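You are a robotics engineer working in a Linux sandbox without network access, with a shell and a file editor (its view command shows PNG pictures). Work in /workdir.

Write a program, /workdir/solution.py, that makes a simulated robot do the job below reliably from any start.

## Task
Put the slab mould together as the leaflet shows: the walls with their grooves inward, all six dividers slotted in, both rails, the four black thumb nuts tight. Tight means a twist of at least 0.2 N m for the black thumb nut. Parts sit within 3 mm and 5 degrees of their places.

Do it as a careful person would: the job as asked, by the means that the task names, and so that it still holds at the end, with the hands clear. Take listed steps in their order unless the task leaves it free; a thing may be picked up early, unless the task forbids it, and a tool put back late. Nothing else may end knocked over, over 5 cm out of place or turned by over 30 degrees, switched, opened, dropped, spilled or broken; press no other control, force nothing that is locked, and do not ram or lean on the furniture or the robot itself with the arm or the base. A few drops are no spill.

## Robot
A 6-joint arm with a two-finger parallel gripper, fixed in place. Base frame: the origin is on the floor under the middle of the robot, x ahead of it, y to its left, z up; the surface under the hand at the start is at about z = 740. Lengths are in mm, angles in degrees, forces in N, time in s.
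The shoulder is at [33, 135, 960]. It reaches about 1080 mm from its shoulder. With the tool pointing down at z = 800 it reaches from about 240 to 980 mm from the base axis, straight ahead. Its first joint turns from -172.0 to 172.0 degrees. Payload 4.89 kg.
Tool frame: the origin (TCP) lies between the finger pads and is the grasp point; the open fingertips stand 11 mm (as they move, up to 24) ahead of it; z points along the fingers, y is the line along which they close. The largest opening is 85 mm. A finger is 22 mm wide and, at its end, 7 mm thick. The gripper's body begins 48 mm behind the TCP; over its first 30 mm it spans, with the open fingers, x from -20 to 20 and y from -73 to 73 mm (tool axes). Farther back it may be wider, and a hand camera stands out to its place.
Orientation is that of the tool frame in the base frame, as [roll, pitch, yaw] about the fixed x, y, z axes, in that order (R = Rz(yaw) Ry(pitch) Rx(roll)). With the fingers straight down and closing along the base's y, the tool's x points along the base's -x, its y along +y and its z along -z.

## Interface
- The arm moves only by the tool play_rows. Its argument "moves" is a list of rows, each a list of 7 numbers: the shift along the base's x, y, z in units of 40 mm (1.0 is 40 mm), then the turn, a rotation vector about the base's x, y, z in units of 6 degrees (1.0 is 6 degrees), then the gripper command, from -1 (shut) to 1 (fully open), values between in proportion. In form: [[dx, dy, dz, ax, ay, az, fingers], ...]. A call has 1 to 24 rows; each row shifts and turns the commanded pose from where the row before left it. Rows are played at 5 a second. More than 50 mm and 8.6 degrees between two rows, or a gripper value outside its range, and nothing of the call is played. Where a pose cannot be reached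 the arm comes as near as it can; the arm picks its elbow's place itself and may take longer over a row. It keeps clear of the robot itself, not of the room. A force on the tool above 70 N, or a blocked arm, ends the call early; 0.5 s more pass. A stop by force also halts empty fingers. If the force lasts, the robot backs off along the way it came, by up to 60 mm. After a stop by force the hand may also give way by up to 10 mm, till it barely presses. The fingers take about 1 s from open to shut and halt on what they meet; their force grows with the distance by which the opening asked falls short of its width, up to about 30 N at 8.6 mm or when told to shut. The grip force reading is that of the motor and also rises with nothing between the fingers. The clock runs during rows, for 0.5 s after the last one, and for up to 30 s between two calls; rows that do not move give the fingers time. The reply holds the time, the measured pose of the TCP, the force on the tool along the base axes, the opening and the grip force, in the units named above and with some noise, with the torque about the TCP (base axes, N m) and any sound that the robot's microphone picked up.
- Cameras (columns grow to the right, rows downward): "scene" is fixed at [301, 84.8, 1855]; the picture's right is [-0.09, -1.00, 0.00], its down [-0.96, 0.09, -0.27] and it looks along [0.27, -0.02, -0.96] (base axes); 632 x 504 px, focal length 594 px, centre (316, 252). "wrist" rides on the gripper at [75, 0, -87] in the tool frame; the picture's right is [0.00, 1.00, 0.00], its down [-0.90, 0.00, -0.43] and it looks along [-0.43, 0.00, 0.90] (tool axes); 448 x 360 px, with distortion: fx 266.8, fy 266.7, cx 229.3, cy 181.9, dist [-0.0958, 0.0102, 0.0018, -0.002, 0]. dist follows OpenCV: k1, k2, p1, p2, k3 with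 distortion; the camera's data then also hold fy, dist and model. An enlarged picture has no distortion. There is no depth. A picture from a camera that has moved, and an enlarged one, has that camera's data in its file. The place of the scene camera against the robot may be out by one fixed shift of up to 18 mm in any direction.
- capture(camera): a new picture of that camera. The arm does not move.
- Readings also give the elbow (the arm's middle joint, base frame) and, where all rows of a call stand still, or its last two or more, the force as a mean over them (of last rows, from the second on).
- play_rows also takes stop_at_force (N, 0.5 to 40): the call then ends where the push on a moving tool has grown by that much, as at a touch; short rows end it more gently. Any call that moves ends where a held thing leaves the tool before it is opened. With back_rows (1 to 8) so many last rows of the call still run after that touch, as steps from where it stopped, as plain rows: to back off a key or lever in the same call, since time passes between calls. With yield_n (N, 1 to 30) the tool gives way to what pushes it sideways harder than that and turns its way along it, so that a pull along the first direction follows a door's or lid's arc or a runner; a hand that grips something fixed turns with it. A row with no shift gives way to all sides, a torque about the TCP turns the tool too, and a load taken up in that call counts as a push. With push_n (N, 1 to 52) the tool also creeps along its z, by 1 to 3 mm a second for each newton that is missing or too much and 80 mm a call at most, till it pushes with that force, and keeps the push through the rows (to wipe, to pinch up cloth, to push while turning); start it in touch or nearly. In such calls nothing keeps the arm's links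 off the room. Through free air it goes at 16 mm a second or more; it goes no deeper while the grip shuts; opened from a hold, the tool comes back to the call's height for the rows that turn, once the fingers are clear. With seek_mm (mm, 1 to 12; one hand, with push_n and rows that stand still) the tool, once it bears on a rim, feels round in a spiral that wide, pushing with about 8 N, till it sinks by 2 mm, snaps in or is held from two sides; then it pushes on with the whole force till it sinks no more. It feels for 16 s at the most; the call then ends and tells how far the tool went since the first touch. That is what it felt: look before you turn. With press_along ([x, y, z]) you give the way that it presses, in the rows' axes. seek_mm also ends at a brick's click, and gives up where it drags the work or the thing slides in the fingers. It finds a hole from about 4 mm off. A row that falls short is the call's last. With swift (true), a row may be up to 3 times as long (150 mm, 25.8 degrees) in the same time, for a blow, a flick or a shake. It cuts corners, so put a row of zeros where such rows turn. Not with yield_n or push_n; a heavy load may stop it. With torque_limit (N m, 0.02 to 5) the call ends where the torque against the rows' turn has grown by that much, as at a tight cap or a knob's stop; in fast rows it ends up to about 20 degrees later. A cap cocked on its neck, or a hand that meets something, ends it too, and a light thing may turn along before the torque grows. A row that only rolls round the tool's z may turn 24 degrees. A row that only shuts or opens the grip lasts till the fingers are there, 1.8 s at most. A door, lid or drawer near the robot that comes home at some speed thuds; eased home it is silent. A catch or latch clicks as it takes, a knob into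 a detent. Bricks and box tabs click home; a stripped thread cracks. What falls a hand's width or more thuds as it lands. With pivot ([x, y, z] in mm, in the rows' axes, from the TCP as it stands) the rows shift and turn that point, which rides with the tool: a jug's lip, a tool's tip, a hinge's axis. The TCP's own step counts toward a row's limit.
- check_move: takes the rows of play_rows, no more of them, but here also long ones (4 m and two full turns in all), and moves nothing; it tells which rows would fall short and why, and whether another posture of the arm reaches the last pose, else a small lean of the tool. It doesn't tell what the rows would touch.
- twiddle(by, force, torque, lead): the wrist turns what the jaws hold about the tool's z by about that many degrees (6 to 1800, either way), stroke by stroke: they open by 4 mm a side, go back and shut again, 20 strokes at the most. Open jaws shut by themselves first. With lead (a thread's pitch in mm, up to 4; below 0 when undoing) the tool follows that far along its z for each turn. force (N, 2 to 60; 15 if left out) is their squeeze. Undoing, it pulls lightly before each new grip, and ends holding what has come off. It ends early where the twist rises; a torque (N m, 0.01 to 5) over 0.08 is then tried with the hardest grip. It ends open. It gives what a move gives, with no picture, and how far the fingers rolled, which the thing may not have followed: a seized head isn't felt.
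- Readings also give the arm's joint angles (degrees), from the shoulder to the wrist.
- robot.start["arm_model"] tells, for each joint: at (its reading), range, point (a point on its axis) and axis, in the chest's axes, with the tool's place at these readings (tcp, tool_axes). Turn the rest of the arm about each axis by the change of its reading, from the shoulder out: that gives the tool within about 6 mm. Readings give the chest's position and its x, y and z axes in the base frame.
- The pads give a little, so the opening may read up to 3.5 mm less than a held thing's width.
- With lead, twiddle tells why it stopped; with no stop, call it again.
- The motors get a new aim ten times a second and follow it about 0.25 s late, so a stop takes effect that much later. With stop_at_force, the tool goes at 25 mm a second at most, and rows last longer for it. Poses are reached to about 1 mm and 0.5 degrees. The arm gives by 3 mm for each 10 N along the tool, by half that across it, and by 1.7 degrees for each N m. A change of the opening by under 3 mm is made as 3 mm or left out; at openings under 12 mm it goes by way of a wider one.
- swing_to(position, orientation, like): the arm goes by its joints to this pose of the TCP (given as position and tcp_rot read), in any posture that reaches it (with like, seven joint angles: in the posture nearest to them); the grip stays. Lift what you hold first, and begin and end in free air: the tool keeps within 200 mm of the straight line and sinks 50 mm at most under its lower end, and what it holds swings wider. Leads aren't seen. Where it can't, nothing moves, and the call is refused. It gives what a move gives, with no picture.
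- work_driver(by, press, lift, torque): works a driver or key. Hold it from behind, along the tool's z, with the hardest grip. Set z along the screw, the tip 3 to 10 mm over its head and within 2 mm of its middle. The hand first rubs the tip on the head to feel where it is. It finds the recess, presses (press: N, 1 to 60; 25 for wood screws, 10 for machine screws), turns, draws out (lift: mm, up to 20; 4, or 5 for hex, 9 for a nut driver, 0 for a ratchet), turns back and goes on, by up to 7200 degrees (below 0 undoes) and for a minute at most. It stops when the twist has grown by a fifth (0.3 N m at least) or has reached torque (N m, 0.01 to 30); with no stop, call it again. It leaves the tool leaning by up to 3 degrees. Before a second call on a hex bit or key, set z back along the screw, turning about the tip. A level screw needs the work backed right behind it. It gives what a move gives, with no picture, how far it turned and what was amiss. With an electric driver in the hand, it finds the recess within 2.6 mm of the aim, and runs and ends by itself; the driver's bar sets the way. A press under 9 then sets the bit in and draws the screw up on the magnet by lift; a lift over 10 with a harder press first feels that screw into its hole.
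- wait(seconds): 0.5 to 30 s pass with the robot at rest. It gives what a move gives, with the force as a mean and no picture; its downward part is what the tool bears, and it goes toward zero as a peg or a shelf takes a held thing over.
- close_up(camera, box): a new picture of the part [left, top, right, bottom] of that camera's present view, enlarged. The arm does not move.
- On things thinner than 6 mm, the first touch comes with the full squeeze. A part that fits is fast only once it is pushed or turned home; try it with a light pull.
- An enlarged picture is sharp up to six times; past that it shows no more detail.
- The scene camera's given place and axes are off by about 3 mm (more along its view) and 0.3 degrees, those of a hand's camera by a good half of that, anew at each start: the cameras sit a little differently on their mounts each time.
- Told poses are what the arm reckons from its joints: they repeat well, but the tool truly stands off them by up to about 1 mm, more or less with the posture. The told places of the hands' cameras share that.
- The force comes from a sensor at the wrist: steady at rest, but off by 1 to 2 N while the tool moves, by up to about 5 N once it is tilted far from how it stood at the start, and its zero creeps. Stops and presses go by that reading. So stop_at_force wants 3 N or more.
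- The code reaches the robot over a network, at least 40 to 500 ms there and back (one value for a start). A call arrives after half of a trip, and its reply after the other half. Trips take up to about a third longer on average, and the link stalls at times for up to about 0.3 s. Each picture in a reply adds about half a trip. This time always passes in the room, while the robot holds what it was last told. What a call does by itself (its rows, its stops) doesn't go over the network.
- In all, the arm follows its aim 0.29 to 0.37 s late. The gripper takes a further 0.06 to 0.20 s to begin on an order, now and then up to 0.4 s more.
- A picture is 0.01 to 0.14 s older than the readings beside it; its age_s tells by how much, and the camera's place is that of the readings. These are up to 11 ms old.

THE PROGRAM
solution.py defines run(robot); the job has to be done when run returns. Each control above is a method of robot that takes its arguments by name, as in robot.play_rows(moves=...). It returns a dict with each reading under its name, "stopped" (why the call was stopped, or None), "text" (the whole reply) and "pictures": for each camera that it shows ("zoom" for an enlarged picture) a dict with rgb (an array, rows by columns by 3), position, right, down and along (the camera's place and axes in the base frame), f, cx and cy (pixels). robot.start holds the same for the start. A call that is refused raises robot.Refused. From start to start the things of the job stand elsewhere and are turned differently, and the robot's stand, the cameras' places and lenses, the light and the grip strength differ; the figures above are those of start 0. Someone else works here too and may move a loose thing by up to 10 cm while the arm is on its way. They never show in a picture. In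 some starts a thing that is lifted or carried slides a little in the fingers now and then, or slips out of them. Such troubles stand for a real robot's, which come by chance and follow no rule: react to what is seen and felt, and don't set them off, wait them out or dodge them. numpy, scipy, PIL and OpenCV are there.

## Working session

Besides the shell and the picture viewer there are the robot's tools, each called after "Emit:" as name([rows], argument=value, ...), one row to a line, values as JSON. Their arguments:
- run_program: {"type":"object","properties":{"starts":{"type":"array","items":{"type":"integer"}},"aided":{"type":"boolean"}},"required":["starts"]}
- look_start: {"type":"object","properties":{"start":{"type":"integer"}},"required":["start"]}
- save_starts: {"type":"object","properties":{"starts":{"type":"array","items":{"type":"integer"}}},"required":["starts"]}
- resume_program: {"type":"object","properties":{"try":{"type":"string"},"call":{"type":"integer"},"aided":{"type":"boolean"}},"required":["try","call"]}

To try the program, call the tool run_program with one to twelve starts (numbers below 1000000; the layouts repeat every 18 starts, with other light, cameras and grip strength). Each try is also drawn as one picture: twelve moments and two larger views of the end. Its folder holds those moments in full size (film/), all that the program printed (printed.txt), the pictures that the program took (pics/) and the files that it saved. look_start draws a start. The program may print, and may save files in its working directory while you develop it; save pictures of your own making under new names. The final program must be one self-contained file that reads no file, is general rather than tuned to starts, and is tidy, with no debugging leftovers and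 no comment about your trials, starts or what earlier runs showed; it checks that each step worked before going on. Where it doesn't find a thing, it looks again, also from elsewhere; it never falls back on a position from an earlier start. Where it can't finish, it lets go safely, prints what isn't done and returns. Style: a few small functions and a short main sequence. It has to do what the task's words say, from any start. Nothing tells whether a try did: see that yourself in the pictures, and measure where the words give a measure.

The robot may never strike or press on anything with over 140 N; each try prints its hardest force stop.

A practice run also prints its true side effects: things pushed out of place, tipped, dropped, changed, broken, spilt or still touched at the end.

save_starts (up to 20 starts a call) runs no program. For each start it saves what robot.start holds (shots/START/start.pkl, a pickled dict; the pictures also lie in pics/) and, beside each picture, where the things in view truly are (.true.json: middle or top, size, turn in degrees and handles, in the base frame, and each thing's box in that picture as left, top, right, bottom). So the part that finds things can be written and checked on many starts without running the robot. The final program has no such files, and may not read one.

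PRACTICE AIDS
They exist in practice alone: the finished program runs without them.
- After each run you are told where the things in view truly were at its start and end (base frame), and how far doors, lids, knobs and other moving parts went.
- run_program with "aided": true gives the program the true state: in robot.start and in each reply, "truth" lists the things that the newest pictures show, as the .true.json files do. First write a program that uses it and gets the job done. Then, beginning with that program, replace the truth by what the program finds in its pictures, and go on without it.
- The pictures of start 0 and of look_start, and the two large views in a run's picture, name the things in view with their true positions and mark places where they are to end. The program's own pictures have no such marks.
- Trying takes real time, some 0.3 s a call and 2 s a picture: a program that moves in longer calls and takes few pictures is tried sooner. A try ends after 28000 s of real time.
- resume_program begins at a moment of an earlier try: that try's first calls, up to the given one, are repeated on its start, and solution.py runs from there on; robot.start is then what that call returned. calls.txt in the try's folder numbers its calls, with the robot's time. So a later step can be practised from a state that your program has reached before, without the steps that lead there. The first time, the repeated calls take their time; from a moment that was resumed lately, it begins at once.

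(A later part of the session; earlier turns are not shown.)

```bash
cd /workdir; cat src/c_arm.py src/d_survey.py src/d_tumbled.py
```

```text
# ---------------------------------------------------------------- arm and hand camera

def downward(x, y, z, yaw):
    """The tool pointing down, with its x (the camera's side) toward yaw."""
    return pose(x, y, z, yaw, 0, 180)


def raised(T, dz):
    return pose(z=dz) @ T


def tip_of(opening):
    """How far the fingertips stand ahead of the TCP."""
    return 24.3 - 57.0 * (1 - np.sqrt(1 - ((opening / 2 - 5) / 57.0) ** 2))


def hand_boxes(opening):
    """The fingers and the hand's body as boxes in the tool's frame; the last one is the camera."""
    y, z = opening / 2, tip_of(opening)
    finger = np.array([[(-11, y, z - 15), (11, y + 8, z)], [(-12, y, z - 40), (12, y + 14, z - 15)],
                       [(-20, y - 2, z - 52), (20, y + 30, z - 34)], [(-20, y - 2, -80), (20, 73, z - 48)]])
    body = [[(-20, -40, -80), (20, 40, -48)], [(-68, -45, -160), (45, 45, -68)], [(45, -18, -125), (98, 18, -66)]]
    return np.vstack([finger, np.sort(finger * [1, -1, 1], axis=1), body])


class Arm:
    def __init__(self, robot):
        self.robot, self.opening, self.bias = robot, 85.0, np.zeros(3)
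        self.read(robot.start)
        self.lens = robot.start['pictures']['wrist']
        self.grey, self.fix = np.zeros(3), np.eye(4)
        self.mount = inv(self.pose) @ View(self.lens, self.grey, self.fix).told
        self.foot = np.add(robot.start['arm_model']['point'][0], robot.start['chest position'])

    def ask(self, control, **arguments):
        try:
            return getattr(self.robot, control)(**arguments)
        except self.robot.Refused as refusal:
            raise Trouble(str(refusal)) from None

    def read(self, reply):
        self.state, self.pose = reply, pose(*(reply['position'] + self.bias), *reply['tcp_rot'][::-1])
        return not reply['stopped']

    def joints(self, T):
        """For the tool at T: the first and last joint's angle, the wrist's middle and the forearm's end."""
        wrist = apply(T, (0, 0, -242))
        x, y = (wrist - self.foot)[:2]
        first = np.arctan2(y, x) - np.arcsin(min(134.0 / np.hypot(x, y), 1.0))
        side = np.array([-np.sin(first), np.cos(first), 0.0])
        out = unit(np.cross(T[:3, 2], side))
        last = np.arctan2(out @ T[:3, 1], -out @ T[:3, 0])
        return np.degrees(first), np.degrees(last), wrist, wrist - 100 * out - 134 * side

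    def wrist(self, T):
        """Points along the middle of the wrist's three housings."""
        _, _, wrist, forearm = self.joints(T)
        return np.vstack([apply(T, np.linspace((0, 0, -150), (0, 0, -260), 4)), np.linspace(wrist, forearm, 5)])

    def reaches(self, T):
        _, last, _, forearm = self.joints(T)
        return abs(last) < 168 and 130 < norm(forearm - self.foot) < 809

    def clears(self, poses):
        """Whether the robot's own body lets the arm come by way of these poses to the last of them."""
        rows = [self.row(start, end).tolist() for start, end in zip([self.pose] + poses, poses)]
        return '%d (row' % len(rows) not in self.ask('check_move', moves=rows)['text']

    def row(self, start, end):
        turn = Rotation.from_matrix(end[:3, :3] @ start[:3, :3].T).as_rotvec(degrees=True)
        return np.r_[(end[:3, 3] - start[:3, 3]) / 40, turn / 6, self.opening / 42.5 - 1]

    def rows(self, poses, step=35.0, turn=8.0):
        rows = []
        for start, end in zip([self.pose] + poses, poses):
            whole = self.row(start, end)
            n = int(np.ceil(max(norm(whole[:3]) * 40 / step, norm(whole[3:6]) * 6 / turn, 0.5)))
            rows += [np.r_[whole[:6] / n, whole[6]].tolist()] * n
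        return rows

    def still(self, count):
        return [self.row(np.eye(4), np.eye(4)).tolist()] * count

    def play(self, rows, **options):
        """Plays the rows; says whether all of them ran. Only the touch that was asked for may end them early."""
        for k in range(0, len(rows), 24):
            if not self.read(self.ask('play_rows', moves=rows[k:k + 24], **options)):
                if 'left the tool' in self.state['stopped'] or not options:
                    raise Trouble(self.state['stopped'].split(';')[0])
                return False
        return True

    def move(self, *poses, step=35.0, rest=2, **options):
        return self.play(self.rows(list(poses), step) + self.still(rest), **options)

    def feel(self, goal, step=3.0, force=5.0):
        """Goes slowly toward the goal until it touches something; says whether it came all the way."""
        return self.move(goal, step=step, rest=0, stop_at_force=force)

    @property
    def lowest(self):
        """The height of the lowest fingertip."""
        return apply(self.pose, [(x, 0, tip_of(self.state['grip_width'])) for x in (-11, 11)])[:, 2].min()

    def between(self, start, end):
        """Poses from start to end that turn the hand the way round that its last joint allows."""
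        spins = [first + 180 - last for first, last, *_ in map(self.joints, (start, end))]
        tilts = [untwist(T @ inv(downward(0, 0, 0, spin)))[3:] for T, spin in zip((start, end), spins)]
        count, poses = int(max(abs(spins[1] - spins[0]) / 45, norm((end - start)[:2, 3]) / 200)) + 1, []
        for k in np.arange(1, count + 1) / count:
            place, tilt, spin = (a + k * (b - a) for a, b in ((start[:3, 3], end[:3, 3]), tilts, spins))
            poses.append(twist(np.r_[place, tilt]) @ downward(0, 0, 0, spin))
        return poses

    def settle(self, goal):
        """Comes to the goal finely. Tiny steps aren't followed, so an axis that is off swings out and back."""
        for k in itertools.count():
            self.locate()
            miss = self.row(self.pose, goal)[:6]
            off = abs(miss * [40, 40, 40, 6, 6, 6]) > (0.24, 0.24, 0.8, 0.2, 0.2, 0.08)
            if not off.any() or k == 8:
                print('  settle', (miss * [40, 40, 40, 6, 6, 6]).round(2), k)  # dbg
                return
            swing, fingers = off * [0.07, 0.07, 0.07, 0.2, 0.2, 0.25], self.still(1)[0][6]
            out = swing + off * miss * (0.6 if k else 1.0)
            self.play([[*out, fingers], *self.still(1), [*-swing, fingers], *self.still(2)])

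    def agree(self, pairs):
        """Makes readings and pictures tell the same tool pose, from pairs (pose read, camera's told pose)."""
        A = np.vstack([np.hstack([T[:3, :3], np.eye(3)[:, :2]]) for T, _ in pairs])
        v = np.linalg.lstsq(A, np.concatenate([(told - T)[:3, 3] for T, told in pairs]), rcond=None)[0]
        self.mount[:3, :3] = Rotation.from_matrix([(inv(T) @ told)[:3, :3] for T, told in pairs]).mean().as_matrix()
        self.mount[:3, 3], self.bias = v[:3], self.bias + [*v[3:], 0]

    def grip(self, opening):
        self.opening = opening
        self.play(self.still(6))
        return self.state['grip_width']

    @property
    def camera(self):
        return self.pose @ self.mount @ self.fix

    def pixels(self, points):
        """Where points lie in the hand camera's own, distorted picture."""
        p = apply(inv(self.camera), points)
        xy = np.clip(p[:, :2] / np.maximum(p[:, 2:], 1.0), -1.5, 1.5)
        k1, k2 = self.lens.get('dist', (0, 0))[:2]
        r = (xy ** 2).sum(1, keepdims=True)
        return xy * (1 + k1 * r + k2 * r * r) * self.lens['f'] + [self.lens['cx'], self.lens['cy']]

    def picture(self, box=None):
        box = [0, 0, *self.lens['rgb'].shape[1::-1]] if box is None else [int(v) for v in box]
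        view = View(self.ask('close_up', camera='wrist', box=box)['pictures']['zoom'], self.grey, self.fix)
        self.pose = view.told @ inv(self.mount)
        return view

    def locate(self):
        """A picture tells the hand's pose more finely than a move's readings do."""
        self.picture([200, 160, 250, 200])

    def glance(self):
        """A wide picture, without the part that the fingers reach into."""
        view = self.picture()
        view.size[1], view.rgb = view.horizon, view.rgb[:view.horizon]
        return view

    def look(self, pieces, T, blockers, zoom=2.5, margin=12):
        """Enlarged pictures that between them cover what shows of a group of parts at T."""
        points = np.vstack([rows[:, :3] for _, rows in showing(pieces, T, self.camera[:3, 3], blockers)])
        size = np.array(self.lens['rgb'].shape[1::-1])
        uv, tile, views = self.pixels(apply(T, points)), size / zoom, []
        uv = uv[((uv > 2) & (uv < size - 2)).all(1)]
        if not len(uv):
            return views
        low, high = np.maximum(uv.min(0) - margin, 0), np.minimum(uv.max(0) + margin, size)
        counts = np.ceil((high - low) / tile).astype(int)
        for cell in itertools.product(*map(range, counts)):
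            middle = low + (np.array(cell) + 0.5) * (high - low) / counts
            corner = np.clip(middle - tile / 2, 0, size - tile)
            if (abs(uv - middle) < (high - low) / counts / 2).all(1).sum() >= 8:
                views.append(self.picture(np.r_[corner, corner + tile]))
        return views

    def fingers(self):
        return [(hand_boxes(self.state['grip_width'])[:-2], self.pose)]


# ---------------------------------------------------------------- finding things on the bench

def chart(shape, views, frame, count):
    """A square map of how much each spot looks like that part, at its top and lower down. Steep views count most.

    frame takes the map's pixels (column, row, 1) to places on the bench.
    """
    spots = np.dstack(np.meshgrid(range(count), range(count))) @ frame[:2, :2].T + frame[:2, 2]
    floor = likeness(shape, np.zeros(3)) - (2.0 if shape in DIVIDERS else 0.6)
    total, weights = 1e-6 * floor, 1e-6
    for view in views:
        rgb = cv2.GaussianBlur(view.rgb, (0, 0), np.clip(shape.size[1] / 18, 0.3, 1.4))
        like = np.maximum(likeness(shape, tones(rgb) - view.grey), floor).astype(np.float32)
        fade = cv2.distanceTransform(np.pad(np.ones(view.size[::-1] - 2, np.uint8), 1), cv2.DIST_C, 3).clip(0, 20)
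        lens = np.array([[view.f, 0, view.centre[0]], [0, view.f, view.centre[1]], [0, 0, 1]])
        layers = []
        for z in (shape.rest, shape.rest - 0.8 * shape.size[2]):
            H = lens @ inv(view.pose)[:3] @ np.insert(frame, 2, [0, 0, z], 0)
            layers.append(cv2.warpPerspective(np.dstack([like, fade]), H, (count, count),
                                              flags=cv2.INTER_LINEAR | cv2.WARP_INVERSE_MAP))
        column = np.minimum(*layers)
        like, fade = np.moveaxis(0.6 * layers[0] + 0.4 * column if shape in DIVIDERS else column, -1, 0)
        weight = fade / (1 + ((spots - view.pose[:2, 3]) ** 2).sum(-1) / 200 ** 2) ** 3
        total, weights = total + weight * like, weights + weight
    return (total / weights).astype(np.float32)


def contrast(shape, image, mm):
    """By how much the part's footprint, laid along the rows at each pixel, stands out from what is around it."""
    length, width = (int(v / mm) // 2 * 2 + 1 for v in shape.size[:2] * (0.7 if shape is NUT else 1.0))
    strip, gap = int(np.clip(width // 2, 2, 4)), 3.0 if shape is NUT else 1.5

    def mean(size, dx=0.0, dy=0.0):
        return np.roll(cv2.blur(image, size), (-round(dy), -round(dx)), (0, 1))

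    front, back = (mean((length, strip), dy=s * ((width + strip) / 2 + gap)) for s in (-1, 1))
    ends = np.maximum(*(mean((strip, width), dx=s * ((length + strip) / 2 + gap)) for s in (-1, 1)))
    sides = front if shape in (LEAFLET, SEAM) else np.maximum(front, back)
    return mean((length, width)) - (np.maximum(sides, ends) if shape is NUT else 0.75 * sides + 0.25 * ends)


def candidates(shape, views, near, radius, turn=90.0):
    """Poses within radius and turn of `near` at which that part may lie, as (merit, pose), the likeliest first."""
    mm = float(np.clip(shape.size[1] / 5, 1.3, 2.5 if shape is NUT else 5.0))
    count = int(2 * (radius + shape.size[0] / 2 + 20) / mm)
    half, near = (count - 1) / 2, level(near, shape.rest)
    frame = near[np.ix_((0, 1, 3), (0, 1, 3))] @ [[mm, 0, -mm * half], [0, mm, -mm * half], [0, 0, 1]]
    image = chart(shape, views, frame, count)
    if shape is LEAFLET:
        image = cv2.morphologyEx(image, cv2.MORPH_CLOSE, np.ones((21, 21)))
    found, kept = [], []
    for yaw in [0.0] if shape is NUT else np.arange(-turn, turn, np.degrees(4 * mm / shape.size[0])):
        turned = cv2.warpAffine(image, cv2.getRotationMatrix2D((half, half), yaw, 1.0), (count, count),
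                                borderMode=cv2.BORDER_REPLICATE)
        merit = contrast(shape, turned, mm)
        for row, column in np.argwhere((merit > 0.25) & (merit >= cv2.dilate(merit, np.ones((15, 15))))):
            if np.hypot(row - half, column - half) * mm < radius:
                found.append((merit[row, column], yaw, (column - half) * mm, (row - half) * mm))
    for merit, yaw, x, y in sorted(found, reverse=True)[:1000]:
        T = near @ pose(yaw=yaw) @ pose(x, y)
        if len(kept) < 16 and not any(covers(shape, K, T) for _, K in kept):
            kept.append((merit, T))
    return kept


def covers(shape, T, other):
    """Whether the middle of the other pose lies on the part at T."""
    return (abs(apply(inv(T), other[:3, 3])[:2]) < shape.size[:2] / 2 + 10).all()


def confirm(pieces, T, views, blockers):
    """Fits a candidate to its edges in the two views that show it best. Gives its pose and the share of edge found."""
    shape = pieces[0][0]
    points = apply(T, shape.edges[::10, :3])

    def flaws(view):
        clear = [reach_of_rays(*blocker, view.pose[:3, 3], points) > 1 for blocker in blockers]
        shown = np.all([view.inside(view.project(points), 6), *clear], 0)
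        return norm((view.pose - T)[:2, 3]) + 1000 * (1 - shown.mean())

    reach, sigma = (12.0, (5, 5, 0.05, 0.02, 0.02, 0.01)) if shape is NUT else (5.0, (5, 5, 0.05, 0.02, 0.02, 3))
    best = sorted(views, key=flaws)[:2]
    fits = [find(pieces, T, [view], [], reach, sigma) for view in best if flaws(view) < flaws(best[0]) + 400]
    return max(fits, key=lambda one: one[1])[0], np.mean([share for _, share in fits])


# ---------------------------------------------------------------- finding a part that lies any way up

# The range of tones in which each colour shows, and that of a nut's brass collar.
TONES = {WOOD: ((-1.3, 0.22, 0.03), (1, 0.9, 0.2)), LONG_DIVIDER.colour: ((-2, -1, -0.15), (1, -0.22, 0.15)),
         RAIL.colour: ((-1.3, 0.45, -0.08), (0.1, 1.2, 0.055)), NUT.colour: ((-4, -0.25, -0.15), (-0.6, 0.25, 0.04)),
         CROSS_DIVIDER.colour: ((0.2, -0.14, -0.06), (2, 0.14, 0.016))}
BRASS = (-1.3, 0.75, 0.15), (1, 3, 1)


def skin_of(shape):
    """Rows of (point, normal times weight) over a part's faces, along their rims, and over its collar if it has one."""
    if shape is NUT:
        out, up = ring(0, 0, 1, -1)[::2, :3], np.tile([0, 0, 1.0], (12, 1))
        faces = [(r * out + z * up, 2 * r * s * up) for r, z, s in ((6, 0, 1), (10, 0, 1), (10.5, -11, -1))]
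        faces += [(12 * out + z * up, 35 * out) for z in (-3, -8)]
        rims = [(12.5 * out + z * up, 3 * n) for z, s in ((0, 1), (-11, -1)) for n in (out, s * up)]
        collar = [(5.5 * out - 16 * up, -30 * up)]
        return [np.vstack([np.hstack(rows) for rows in kind]) for kind in (faces, rims, collar)]
    counts, axes = np.ceil(shape.size / (12, 9, 9)).astype(int), np.vstack([np.eye(3), -np.eye(3)])

    def spread(side, normal):
        cells = np.where(side, 1, counts)
        points = ((np.array(list(np.ndindex(*cells))) + 0.5) / cells - 0.5 + side / 2 - (0, 0, 0.5)) * shape.size
        return np.hstack([points, np.tile(normal * (shape.size / cells)[side == 0].prod(), (len(points), 1))])

    rims = [spread(normal + side, normal) for normal in axes for side in axes if not normal[0] and not normal @ side]
    return [np.vstack([spread(normal, normal) for normal in axes]), np.vstack(rims)]


def covered(view, things, grow):
    """Which pixels show any of the things, which are (boxes, pose)."""
    mask = np.zeros(view.rgb.shape[:2], np.uint8)
    for boxes, T in things:
        for corners in (apply(T, grid_over(box + [[-grow], [grow]])) for box in boxes):
            if apply(inv(view.pose), corners)[:, 2].min() > 20:
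                cv2.fillConvexPoly(mask, cv2.convexHull(view.project(corners).astype(np.int32)), 1)
    return mask > 0


def evidence(shape, view, room, alike, others):
    """Maps, from -1 to 1, of where a view shows the part's colour, an edge and brass. Known things count for little."""
    t = (tones(cv2.GaussianBlur(view.rgb, (0, 0), 0.7)) - view.grey).astype(np.float32)
    own, brass = (np.clip((np.minimum(t - low, high - t) / (0.12, 0.1, 0.015)).min(-1), -1, 1).astype(np.float32)
                  for low, high in (TONES[shape.colour], BRASS))
    edge = np.minimum(cv2.morphologyEx(t, cv2.MORPH_GRADIENT, np.ones((3, 3)))[..., :2].max(-1) / 0.35, 1)
    known = covered(view, alike + others, 1.5)
    same = covered(view, alike, 2.5) | ~covered(view, [(WORK_BOXES, room)], 0)
    own[known] = np.maximum(own[known], -0.4)
    own[same], brass[same] = np.minimum(own[same], -0.05), 0
    maps = np.stack([own, np.where(known, 0.4 * edge, edge) - 0.2, brass])
    maps[:, view.horizon:] = 0
    return maps


def merits(shape, poses, shots):
    """For each pose, how much of the part (mm2) would lie on evidence for it, over all shots (view, evidence)."""
    total, skin = 0.0, skin_of(shape)
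    for view, maps in shots:
        M = (inv(view.pose) @ poses).astype(np.float32)
        eyes = -(M[:, None, :3, 3] @ M[:, :3, :3])[:, 0]
        for kind, (rows, image) in enumerate(zip(skin, maps)):
            p = M[:, :3, :3] @ rows[:, :3].T.astype(np.float32) + M[:, :3, 3:]
            u, v = (p[:, k] / p[:, 2] * float(view.f) + float(view.centre[k]) for k in (0, 1))
            seen = cv2.remap(image, u, v, cv2.INTER_LINEAR)
            ahead = eyes @ rows[:, 3:].T - (rows[:, :3] * rows[:, 3:]).sum(1)
            facing = np.maximum(ahead, 0) / norm(eyes, axis=1)[:, None]
            if kind == 1:
                facing = np.minimum(10 * facing, 3 * norm(rows[:, 3:], axis=1))
            elif shape is CROSS_DIVIDER:  # its steep faces are no lighter than the bench
                seen = np.maximum(seen, seen * np.clip(poses[:, 2, :3] @ unit(rows[:, 3:]).T, 0.15, 1) ** 2)
            elif shape is NUT and kind == 0:  # its flat faces may shine
                seen = np.maximum(seen, seen * np.where(rows[:, 5], 0.2, 1.0))
            total = total + (seen * facing).sum(1)
    lowest = (poses[:, 2, :3] @ skin[-1][:, :3].T).min(1) + poses[:, 2, 3]
    return total - np.maximum(TABLE - 1 - lowest, 0) * shape.size[0] * len(shots)


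def anneal(shape, poses, shots, spread):
    """Breeds ever closer variants of the best of these poses. Gives the best one and its merit."""
    rng, middle = np.random.default_rng(0), pose(z=-shape.size[2] / 2)
    scales = np.r_[1.5, 1, 1, np.degrees(2 / np.array([shape.size[1:].max(), shape.size[0], shape.size[0]]))]
    for size in np.geomspace(spread, spread / 20, 22):
        merit = merits(shape, poses, shots)
        best = poses[np.argsort(-merit)[:40]]
        steps = 2 * size * scales * rng.normal(size=(500, 6)) * rng.random((500, 6)) ** 2
        poses = np.concatenate([best, rng.choice(best, 500) @ middle @ twist(steps) @ inv(middle)])
    return best[0], merit.max()


def guess(shape, shots, near, radius):
    """The likeliest pose of the part within about that radius."""
    rng, (x, y, _) = np.random.default_rng(0), near
    low, high = (x - radius, y - radius, TABLE + 2), (x + radius, y + radius, TABLE + 90)
    spots = rng.uniform(low, high, (int(radius * 1.5), 1000, 3))
    votes = sum(cv2.remap(cv2.dilate(maps[0], None), view.project(spots).astype(np.float32), None, cv2.INTER_LINEAR)
                for view, maps in shots)
    seeds, found = spots.reshape(-1, 3)[np.argsort(-votes.ravel())], []
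    for count in (60, 600, 3000):
        angles = rng.uniform(-1, 1, (3000, 3)) * (180, 25, 180)
        turns = Rotation.from_euler('xyz', angles, degrees=True).as_rotvec(degrees=True)
        poses = twist(np.hstack([rng.choice(seeds[:count], 3000), turns])) @ pose(z=shape.size[2] / 2)
        found.append(anneal(shape, poses, shots, 5 if shape is NUT else 14))
    return max(found, key=lambda one: one[1])[0]


def slotted(shape, T, views):
    """How plainly a divider's slots show where they would be with it at T."""
    steps = []
    for view in views:
        uv = view.project(apply(T, shape.hollows + np.array([[(0, 0, 0)], [(-7, 0, 0)], [(7, 0, 0)]])))
        slot, left, right = tones(view.sample(uv))[:, view.inside(uv, 2).all(0)]
        steps.append(np.minimum(norm(slot - left, axis=1), norm(slot - right, axis=1)))
    return np.concatenate(steps).sum()


def squared(shape, T):
    """A part that is within a few degrees of lying on a face does lie on it."""
    roll, middle = wrap(4 * bearing_of(T[2, [2, 1]])) / 4, pose(z=-shape.size[2] / 2)
    return T @ middle @ pose(roll=-roll) @ inv(middle) if abs(roll) < 5 else T


def right_way_up(shape, T, views):
    """A box fits its outline turned over, too. A divider's slots tell which is its top."""
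    ways = (T,) if shape is NUT else (T, T @ pose(z=-shape.size[2], roll=180))
    return max(ways, key=lambda way: slotted(shape, way, views) if shape in DIVIDERS else way[2, 2])
```

```bash
cd /workdir; cat src/e_plan.py src/f_bench.py
```

```text
# ---------------------------------------------------------------- grips and room for the hand

CARRY = 905.0  # height of the TCP on its way: what it holds then clears the studs
LEAN = 42      # how far the hand can lean with its fingertips on the bench


def above(T):
    return raised(T, max(CARRY - T[2, 3], 0.0))


@cache
def hand_points(opening):
    return np.vstack([grid_over(box, 4 if box[1, 2] > 0 else 12) for box in hand_boxes(opening)])


def gaps(points, obstacles):
    """The distance from each point to the nearest of the obstacles, which are (boxes, pose)."""
    least = np.inf
    for boxes, T in obstacles:
        p = apply(inv(T), points)
        outside = np.maximum(np.maximum(boxes[:, None, 0] - p, p - boxes[:, None, 1]), 0)
        least = np.minimum(least, norm(outside, axis=-1).min(0))
    return least


def clearance(points, obstacles):
    return gaps(points, obstacles).min()


def way_out(points, yaw, obstacles):
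    """The shift along the bench that best takes these points into the open."""
    def crowding(shift):
        along = np.array([gaps(points + k * shift, obstacles) for k in (0.2, 0.4, 0.6, 0.8, 1)])
        return 50 * (along == 0).sum() + np.maximum(25 - along[-1], 0).sum() + abs(norm(shift) - 40) / 5

    shifts = [apply(pose(yaw=yaw + turn), (far, 0, 0)) for turn in range(0, 360, 15) for far in (15, 40, 100)]
    return min(shifts, key=crowding)


class Grip(NamedTuple):
    """A way to take a part: the tool's pose in the part's frame before the jaws close and after, and the width held."""
    cost: float
    before: np.ndarray
    after: np.ndarray
    width: float
    handy: bool = False

    @property
    def opening(self):
        return self.width + (10.0 if self.width > 40 else 16.0)

    def tips(self, T):
        """Where the open fingertips come to stand on a part at T."""
        return apply(T @ self.before, [(0, side * self.opening / 2, tip_of(self.opening)) for side in (-1, 1)])


def tool_on(width, depth, side, along, pitch, roll):
    """The tool's pose over the middle of a face of that width, with the fingertips reaching that deep."""
    deep = depth - 11 * abs(np.sin(np.radians(pitch))) - width / 2 * abs(np.sin(np.radians(roll)))
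    return pose(yaw=side) @ pose(along, 0, -deep / 2, 0, pitch, roll) @ downward(0, 0, tip_of(width) - deep / 2, 0)


def grips_of(shape):
    """The ways to grip an upright part. With a handy one it can be seated without a new grip."""
    (best, depth), width = shape.hold, shape.size[1]
    if shape is NUT:
        ways = itertools.product(range(0, 360, 15), [0], range(-36, 37, 6), [0])
    elif shape in WALLS:
        alongs = [along for along in range(best - 100, best + 101, 20) if abs(along) < 0.3 * shape.size[0]]
        ways = itertools.product((0, 180), alongs, range(-36, 37, 6), range(-12, 13, 4))
    else:
        ways = itertools.product((0, 180), [best], range(-24, 25, 4), (-3, 0, 3))
    for side, along, pitch, roll in ways:
        handy = abs(pitch) <= (0 if shape is NUT else 12 if shape in WALLS else 24) and abs(along - best) <= 20
        before, after = (tool_on(width, depth, side, along, pitch, turn) for turn in (roll, 0))
        yield Grip(abs(along - best) / 15 + abs(pitch) / 5 + abs(roll) / 3, before, after, width, handy)


def grabs_of(shape, T):
    """The ways to get hold of a box at T by any pair of its long faces."""
    alongs = np.arange(-4, 5) * shape.size[0] / 10
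    for quarter in range(4):
        width, height = np.roll(shape.size[1:], quarter)
        face = pose(z=-shape.size[2] / 2, roll=90 * quarter) @ pose(z=height / 2)
        upward = (T @ face)[2, 2]
        depths = [min(height, 5)] if quarter % 2 else {shape.hold[1], min(shape.hold[1], 11)}
        rolls = [0] if quarter % 2 or upward > 0.96 else range(-24, 25, 12)  # a twist would wedge it in a rack
        ways = itertools.product(depths, (0, 180), alongs, range(-24, 25, 12), rolls) if upward > 0.2 else ()
        for depth, side, along, pitch, roll in ways:
            before, after = (face @ tool_on(width, depth, side, along, pitch, turn) for turn in (roll, 0))
            cost = (180 - tilt_of(T @ before)) / 10 + abs(along) / 20 + (abs(pitch) + abs(roll) - depth) / 6
            yield Grip(cost + 4 * (quarter > 0 and along != 0) + 5 * (quarter == 2), before, after, width)


def pinches_of(T):
    """The ways to get hold of a nut at T by its rim; it is best if the hand leans toward the nut's top."""
    head, reaches = apply(T, (0, 0, -5.5)), ((0, 7), (0, 4), (4, 4), (8, 3))
    for yaw, lean, (aside, deep) in itertools.product(range(0, 360, 10), range(-LEAN, LEAN + 1, 14), reaches):
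        tool = pose(*head, yaw, lean) @ downward(-aside * np.sign(lean), 0, tip_of(NUT.size[1]) - deep, 0)
        grip = inv(T) @ tool
        if abs(grip[2, 1]) < 0.15:
            yield Grip((180 - tilt_of(grip)) / 3 + (aside - deep) / 4 + 10 * abs(grip[2, 1]), grip, grip, NUT.size[1])


def lie_for(shape, grip):
    """How nearly upright the hand can put down a part that it holds so: the part's turn against the level."""
    axis = grip[1, :3] if shape is NUT else np.array([1, 0, 0])
    angles = [90] if shape in WALLS + DIVIDERS and abs(grip[1, 2]) > 0.7 else range(0, 181, 2)
    lies = [twist(np.r_[0, 0, 0, sign * angle * axis]) for angle in angles for sign in (1, -1)]
    return max(lies, key=lambda lie: min(tilt_of(lie @ inv(grip)), 179 - LEAN))


def ways_round(shape, seat):
    """The poses in which a part is right in that seat."""
    turns = [0] if shape in WALLS else range(0, 360, 30 if shape is NUT else 180)
    return [seat @ pose(yaw=turn) for turn in turns]


def seat_between(seat, mates):
    """The seat, moved into line with the cuts of two parts that are in place, less what their play can take up."""
    ends = []
    for shape, place in mates:
        y = shape.size[1] / 2 - shape.deep if shape.deep else 0
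        cuts = apply(inv(seat) @ place, [(x, y, 0) for x, _ in shape.cuts])
        ends.append(cuts[abs(cuts[:, 1]).argmin(), :2])
    if len(ends) < 2:
        return seat
    a, b = sorted(ends, key=lambda end: end[0])
    off = np.r_[(a + b) / 2, 0, bearing_of(b - a)]
    play = np.array((0.3, 0.5, 0, 1.4) if mates[0][0] is LONG_DIVIDER else (0.5, 0.2, 0, 0))
    return seat @ pose(*off - np.clip(off * (1, 1, 1, 0.5), -play, play))


def way_round(start, end):
    """The corners to go by from start to end, in the mould's frame, so as not to pass over its cells."""
    corners = np.array([(150, 125), (-150, 125), (-150, -125), (150, -125)])

    def length(vias):
        path = np.vstack([np.linspace(a, b, 30) for a, b in zip([start, *vias], [*vias, end])])
        return norm(np.diff(path, axis=0), axis=1).sum() + 100 * (abs(path) < (114, 90)).all(1).sum()

    return min((vias for count in range(3) for vias in itertools.permutations(corners, count)), key=length)


# ---------------------------------------------------------------- what is where

class Bench:
    """Keeps track of the things on the bench, and takes the hand among them."""

    def __init__(self, robot):
        self.arm = Arm(robot)
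        self.room = self.board = self.base = self.plane = None
        self.loose, self.placed, self.lost, self.stands, self.snags = [], [], [], [], []
        self.held, self.astray, self.sweeps = None, False, 0

    def parts(self):
        return self.loose + [(shape, self.base @ place) for shape, place in self.placed]

    def obstacles(self, flat=False):
        """All that is in the way, as (boxes, pose). For what lies flat, the bench's edge replaces its top."""
        fixed = [(FRONT_BOXES, self.board) if flat else BENCH, (BOARD_BOXES, self.board), (ROOM_BOXES, self.room)]
        return fixed + self.stands + [(BASE_BOXES, self.base)] + [(shape.hull, T) for shape, T in self.parts()]

    def lane(self, T):
        """T, moved until what the hand holds can turn there clear of the robot, the leaflet and the side wall."""
        body, leaflet = (330.0, 30.0) if self.held is NUT else (385.0, 135.0)
        T = pose(*unit(T[:2, 3]) * max(0.0, body - norm(T[:2, 3]))) @ T
        forward = max(0.0, leaflet + apply(inv(self.board), T[:3, 3])[1])
        inward = max(0.0, 175.0 - apply(inv(self.room), T[:3, 3])[0])
        return pose(*(inward * self.room[:3, 0] - forward * self.board[:3, 1])) @ T

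    def route(self, goal):
        start = self.lane(above(self.arm.pose))
        return [above(self.arm.pose), start, *map(self.lane, self.arm.between(start, self.lane(goal))), goal]

    def travel(self, goal):
        self.arm.move(*self.route(goal), rest=3)

    def gets_to(self, tool):
        """Whether the arm can come down to that pose."""
        arm, over = self.arm, above(tool)
        if not (arm.reaches(over) and arm.reaches(tool)):
            return False
        return norm(tool[:2, 3]) > 480 or arm.clears(self.route(over) + [tool])

    def admits(self, tool):
        """Whether it can do so with its wrist clear of everything."""
        wrist = np.vstack([self.arm.wrist(T) for T in (above(tool), tool)])
        return clearance(wrist, self.obstacles()) > 48 and self.gets_to(tool)

    def room_for(self, tool, opening):
        """How much room there is round the hand just short of that pose."""
        return clearance(apply(tool @ pose(z=-2.5), hand_points(opening)), self.obstacles())

    def bears(self, shape, T):
        """Whether there is something for both ends of a part at T to rest on."""
        half = grid_over(shape.hull[0] * [(0, 1, 1), (1, 1, 1)], 5)
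        return all(clearance(apply(T @ pose(yaw=turn), half), self.obstacles()) < 10 for turn in (0, 180))

    def spots(self, shape):
        """Poses on the bench where a part could stand by itself, the roomiest and nearest first."""
        half, taken, found = shape.size[0] / 2, self.obstacles(flat=True), []
        footprint = grid_over([(-half, -20, 5), (half, 20, 5)], 25)
        for x, y, turn in itertools.product(range(-400, 401, 50), range(-480, -150, 40), (90, 0)):
            spot = apply(self.board, (x, y, 0))
            T = pose(*spot, bearing_of(spot - self.arm.foot) + turn)
            room = min(clearance(apply(T, footprint), taken), 70)
            cost = norm(spot - self.arm.pose[:3, 3]) / 20 + abs(norm(spot[:2]) - 600) / 10 - room - turn / 10
            found += [(cost, T), (cost, T @ pose(yaw=180))] if room > 15 else []
        return [T for _, T in sorted(found, key=lambda one: one[0])]

    def find_leaflet(self):
        """Looks out over the bench for the leaflet, which tells how the bench runs and where its back is."""
        arm, views = self.arm, []
        arm.move(raised(arm.pose, 1080 - arm.pose[2, 3]), rest=0)
        for bearings in ((-45, -15, 15), (0, -30, -60)):
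            for bearing in bearings:
                goal = pose(*arm.foot[:2], 0, bearing) @ pose(430, 0, 1080, 0, -28) @ downward(0, 0, 0, 180)
                arm.move(*arm.between(arm.pose, goal), rest=3)
                views.append(arm.glance())
            arm.grey[:] = grey_of(views)
            for merit, T in candidates(LEAFLET, views, pose(*(arm.foot + (700, -200, 0)), -100), 500, 70):
                if merit > 0.6 and apply(inv(T), arm.foot)[1] < -450:
                    self.board = T @ pose(0, -LEAFLET.size[1] / 2)
                    self.room = self.board @ pose(-490, 190)
                    return
        raise Stuck('the leaflet does not show')

    def hover(self, spot):
        """Takes the hand as nearly above that pose as its reach and the room allow; says whether it could."""
        back = bearing_of(apply(self.board, (50, -470, 0)) - spot[:3, 3] if norm(spot[:2, 3]) > 400 else spot[:3, 3])
        for lean, turn in itertools.product(range(0, 51, 5), (0, 25, -25)):
            T = pose(*spot[:2, 3], TABLE, back, lean) @ downward(0, 0, 280, yaw_of(spot) + turn - back)
            hand = T @ pose(z=-120 * (lean > 25))
            if self.arm.reaches(T) and norm(T[:2, 3]) > 385 and np.allclose(self.lane(hand), hand):
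                self.travel(T)
                return True
        return False

    def circle(self, T, radius):
        """Takes the hand to four places round T, looking inward; yields at each."""
        places = [level(T, TABLE) @ pose(yaw=turn) @ pose(radius) for turn in (0, 90, 180, 270)]
        places.sort(key=lambda place: wrap(yaw_of(place) - bearing_of(self.arm.foot - T[:3, 3])))
        return filter(self.hover, places)

    def sweep(self):
        """Wide pictures of the workplace, out along its back and home along its front; each time from new places."""
        shift, self.sweeps = (0, 40, -30)[self.sweeps % 3], self.sweeps + 1
        xs = np.arange(-460, 500, 135) + shift
        stops = [pose(x, -80 + shift) for x in xs] + [pose(x, -370 - shift, 0, 180) for x in xs[::-1]]
        return [self.arm.glance() for stop in stops if self.hover(self.board @ stop)]

    def find_side_wall(self, views):
        for merit, T in candidates(SEAM, views, self.board @ pose(-580, -200, 0, -90), 120, 8):
            if merit > 1.5:
                seam = T @ pose(0, -2, 0, 90)
                self.room = seam @ pose(0, apply(inv(seam), self.board[:3, 3])[1] + 190)
                return

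    def find_base(self, views):
        """Finds the base by its floor, or by a long wall once that is covered."""
        near = self.board @ pose(0, -280) if self.base is None else self.base
        guesses = [T for _, T in candidates(BASE, views, near, 400)[:4]]
        if len(self.placed) > 1:
            guesses += [T @ pose(0, y, -45) for _, T in candidates(RIM, views, near, 300)[:3] for y in (-91, 91)]
        for T in guesses:
            T = min((T, T @ pose(yaw=180)), key=lambda way: abs(wrap(yaw_of(way) - yaw_of(near))))
            T, share = confirm(alone(BASE) + self.placed, T, views, [])
            if share > 0.55:
                self.base = level(T, FLOOR)
                return True
        return False

    def find_parts(self, views):
        """Lists the parts as they are laid out, and the stands that they lie on; says whether that is all of them."""
        for shape, seats, *_ in STEPS:
            for _, T in candidates(shape, views, self.board @ pose(0, -200), 660):
                wanted = len(seats) > sum(kind is shape for kind, _ in self.loose)
                on_bench = apply(inv(self.board), T[:3, 3])[1] > -590
                if wanted and on_bench and not any(covers(kind, K, T) for kind, K in self.loose + [(BASE, self.base)]):
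                    T, share = confirm(alone(shape), T, views, [(BOARD_BOXES, self.board)])
                    if share > (0.6 if shape is NUT else 0.52):
                        self.loose.append((shape, T))
        self.stands = [(STAND_BOXES[shape], level(T, TABLE)) for shape, T in self.loose if shape in STAND_BOXES]
        if len(self.loose) < 16: print('  MISSING', 16 - len(self.loose))  # dbg
        return len(self.loose) == len(SEATS)

    def calibrate(self):
        """Finds how the hand camera truly sits, from views of the base that have to agree."""
        arm, corners, shots, pairs = self.arm, grid_over(BASE.hull[0])[1::2], [], []
        for turn, aside in ((-130, 0), (-70, -60), (0, 60), (0, -60), (70, 60), (130, 0)):
            yaw = bearing_of(arm.foot - self.base[:3, 3]) + turn
            self.travel(downward(*self.base[:2, 3], 985, yaw) @ pose(65, aside))
            read = arm.pose
            views = arm.look(alone(BASE), self.base, arm.fingers(), margin=20)
            pairs.append((read, views[0].told))
            T, share = find(alone(BASE), self.base, views, arm.fingers(), 8.0, (9, 9, 9, 1, 1, 3))
            if share > 0.6:
                shots.append((views[0].told, apply(inv(views[0].pose) @ T, corners)))

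        def misses(v):
            rows = [v[:6] / [3, 3, 3, 0.3, 0.3, 0.3] * 0.1, v[8:9] * 10]
            for told, seen in shots:
                p = apply(inv(told @ twist(v[:6])) @ self.base @ twist(v[6:]), corners)
                rows.append(((p[:, :2] / p[:, 2:] - seen[:, :2] / seen[:, 2:]) * seen[:, 2:]).ravel())
            return np.concatenate(rows)

        while len(shots) >= 4:
            v = least_squares(misses, np.zeros(12), loss='soft_l1', f_scale=0.3).x
            worst = abs(misses(v)[7:]).reshape(len(shots), -1).max(1)
            print('fix', v.round(2), worst.round(2))  # dbg
            if worst.max() < 0.8:
                arm.fix[:] = twist(v[:6])
                self.base = self.plane = self.base @ twist(v[6:])
                arm.agree(pairs)
                return True
            del shots[worst.argmax()]
        return False

    def survey(self):
        self.find_leaflet()
        for _ in range(3):
            views = self.sweep()
            self.find_side_wall(views)
            if (self.plane is not None or self.find_base(views) and self.calibrate()) and self.find_parts(views):
                return
        if self.plane is None:
            raise Stuck('the base does not show')

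    def hunt(self, shape, near):
        """Finds a lost part, however it lies: first round about where it was last, then all over the bench."""
        arm, turn = self.arm, pose(yaw=yaw_of(self.board) - yaw_of(near))
        others = [(kind.hull, T) for kind, T in self.parts() if kind.colour != shape.colour]
        for attempt in range(4):
            alike = [(kind.hull, T) for kind, T in self.parts() if kind.colour == shape.colour]
            alike += [(BOARD_BOXES, self.board), (ROOM_BOXES[3:], self.room)]
            alike += [stand for stand in self.stands if shape is RAIL and stand[0] is not STAND_BOXES[RAIL]]
            if attempt < 2:  # shade in the cells is as black as a nut, and what the fingers keep missing isn't there
                alike += [(CELL_BOXES, self.base)] * (shape is NUT) + [(shape.hull, near)] * (len(self.snags) % 5 == 4)

            def shots(views):
                return [(view, evidence(shape, view, self.room, alike, others)) for view in views]

            if attempt % 2:
                wide, middle, radius = self.sweep(), self.board @ pose(0, -200), 600
            else:
                wide, middle, radius = [arm.glance() for _ in self.circle(level(near, TABLE) @ turn, 30)], near, 180
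            for _ in range(2 if wide else 0):
                T = guess(shape, shots(wide), middle[:3, 3], radius)
                looks = [arm.look(alone(shape), T, arm.fingers(), margin=25) for _ in self.circle(T, 100)]
                T, merit = anneal(shape, T[None], shots(sum(looks, [])), 6)
                print('  hunt', attempt, apply(T, (0, 0, -shape.size[2] / 2)).round(1), round(tilt_of(T)), round(merit / max(len(looks), 1) / shape.size[:2].prod(), 2), [len(k) for k in looks], self.bears(shape, T))  # dbg
                if merit > (0.6, 0.6, 0.4, 0.3)[attempt] * len(looks) * shape.size[:2].prod() and self.bears(shape, T):
                    return squared(shape, right_way_up(shape, T, sum(looks, [])))
                alike.append((shape.hull, T))
        raise Stuck('a %s is nowhere to be seen' % shape.name)

    def sight_mould(self, blockers, kinds=(), everything=False):
        """Finds the base from where the hand stands, by its own edges and those of the given kinds of parts."""
        pieces = alone(BASE) + [part for part in self.placed if part[0] in kinds]
        views = self.arm.look(alone(BASE) + self.placed if everything else pieces, self.base, blockers)
        blockers = blockers + [(s.boxes, self.base @ place) for s, place in self.placed if s not in kinds]
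        T = self.plane @ level(inv(self.plane) @ self.base, 0)
        T, share = find(pieces, T, views, blockers, 4.0, (2, 2, 0.3 if everything else 0.04, 0.01, 0.01, 1))
        print('  mould', untwist(inv(self.base) @ T).round(2), round(share, 2), len(views))  # dbg
        self.astray = share < (0.55 if everything else 0.4)
        if self.astray:
            raise Trouble('the mould is not where it was')
        self.base = T
        return views

    def inspect(self):
        """Measures just where the parts sit that others are slotted into."""
        arm, home = self.arm, bearing_of(self.arm.foot - self.base[:3, 3])
        yaw = min((yaw_of(self.base) + k for k in (-90, 90)), key=lambda a: abs(wrap(a - home)))
        self.travel(downward(*self.base[:2, 3], 995, yaw) @ pose(25))
        views = self.sight_mould(arm.fingers(), everything=True)
        for k, (shape, place) in enumerate(self.placed):
            blockers = arm.fingers() + [(s.boxes, self.base @ p) for s, p in self.placed if p is not place]
            T, share = find(alone(shape), self.base @ place, views, blockers, 1.5, (0.5, 0.5, 0.02, 0.02, 0.01, 0.3))
            print('  seen', shape.name, (inv(self.base) @ T)[:3, 3].round(2), yaw_of(inv(self.base) @ T).round(2), round(share, 2))  # dbg
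            if share > 0.55:
                self.placed[k] = shape, inv(self.base) @ T
```

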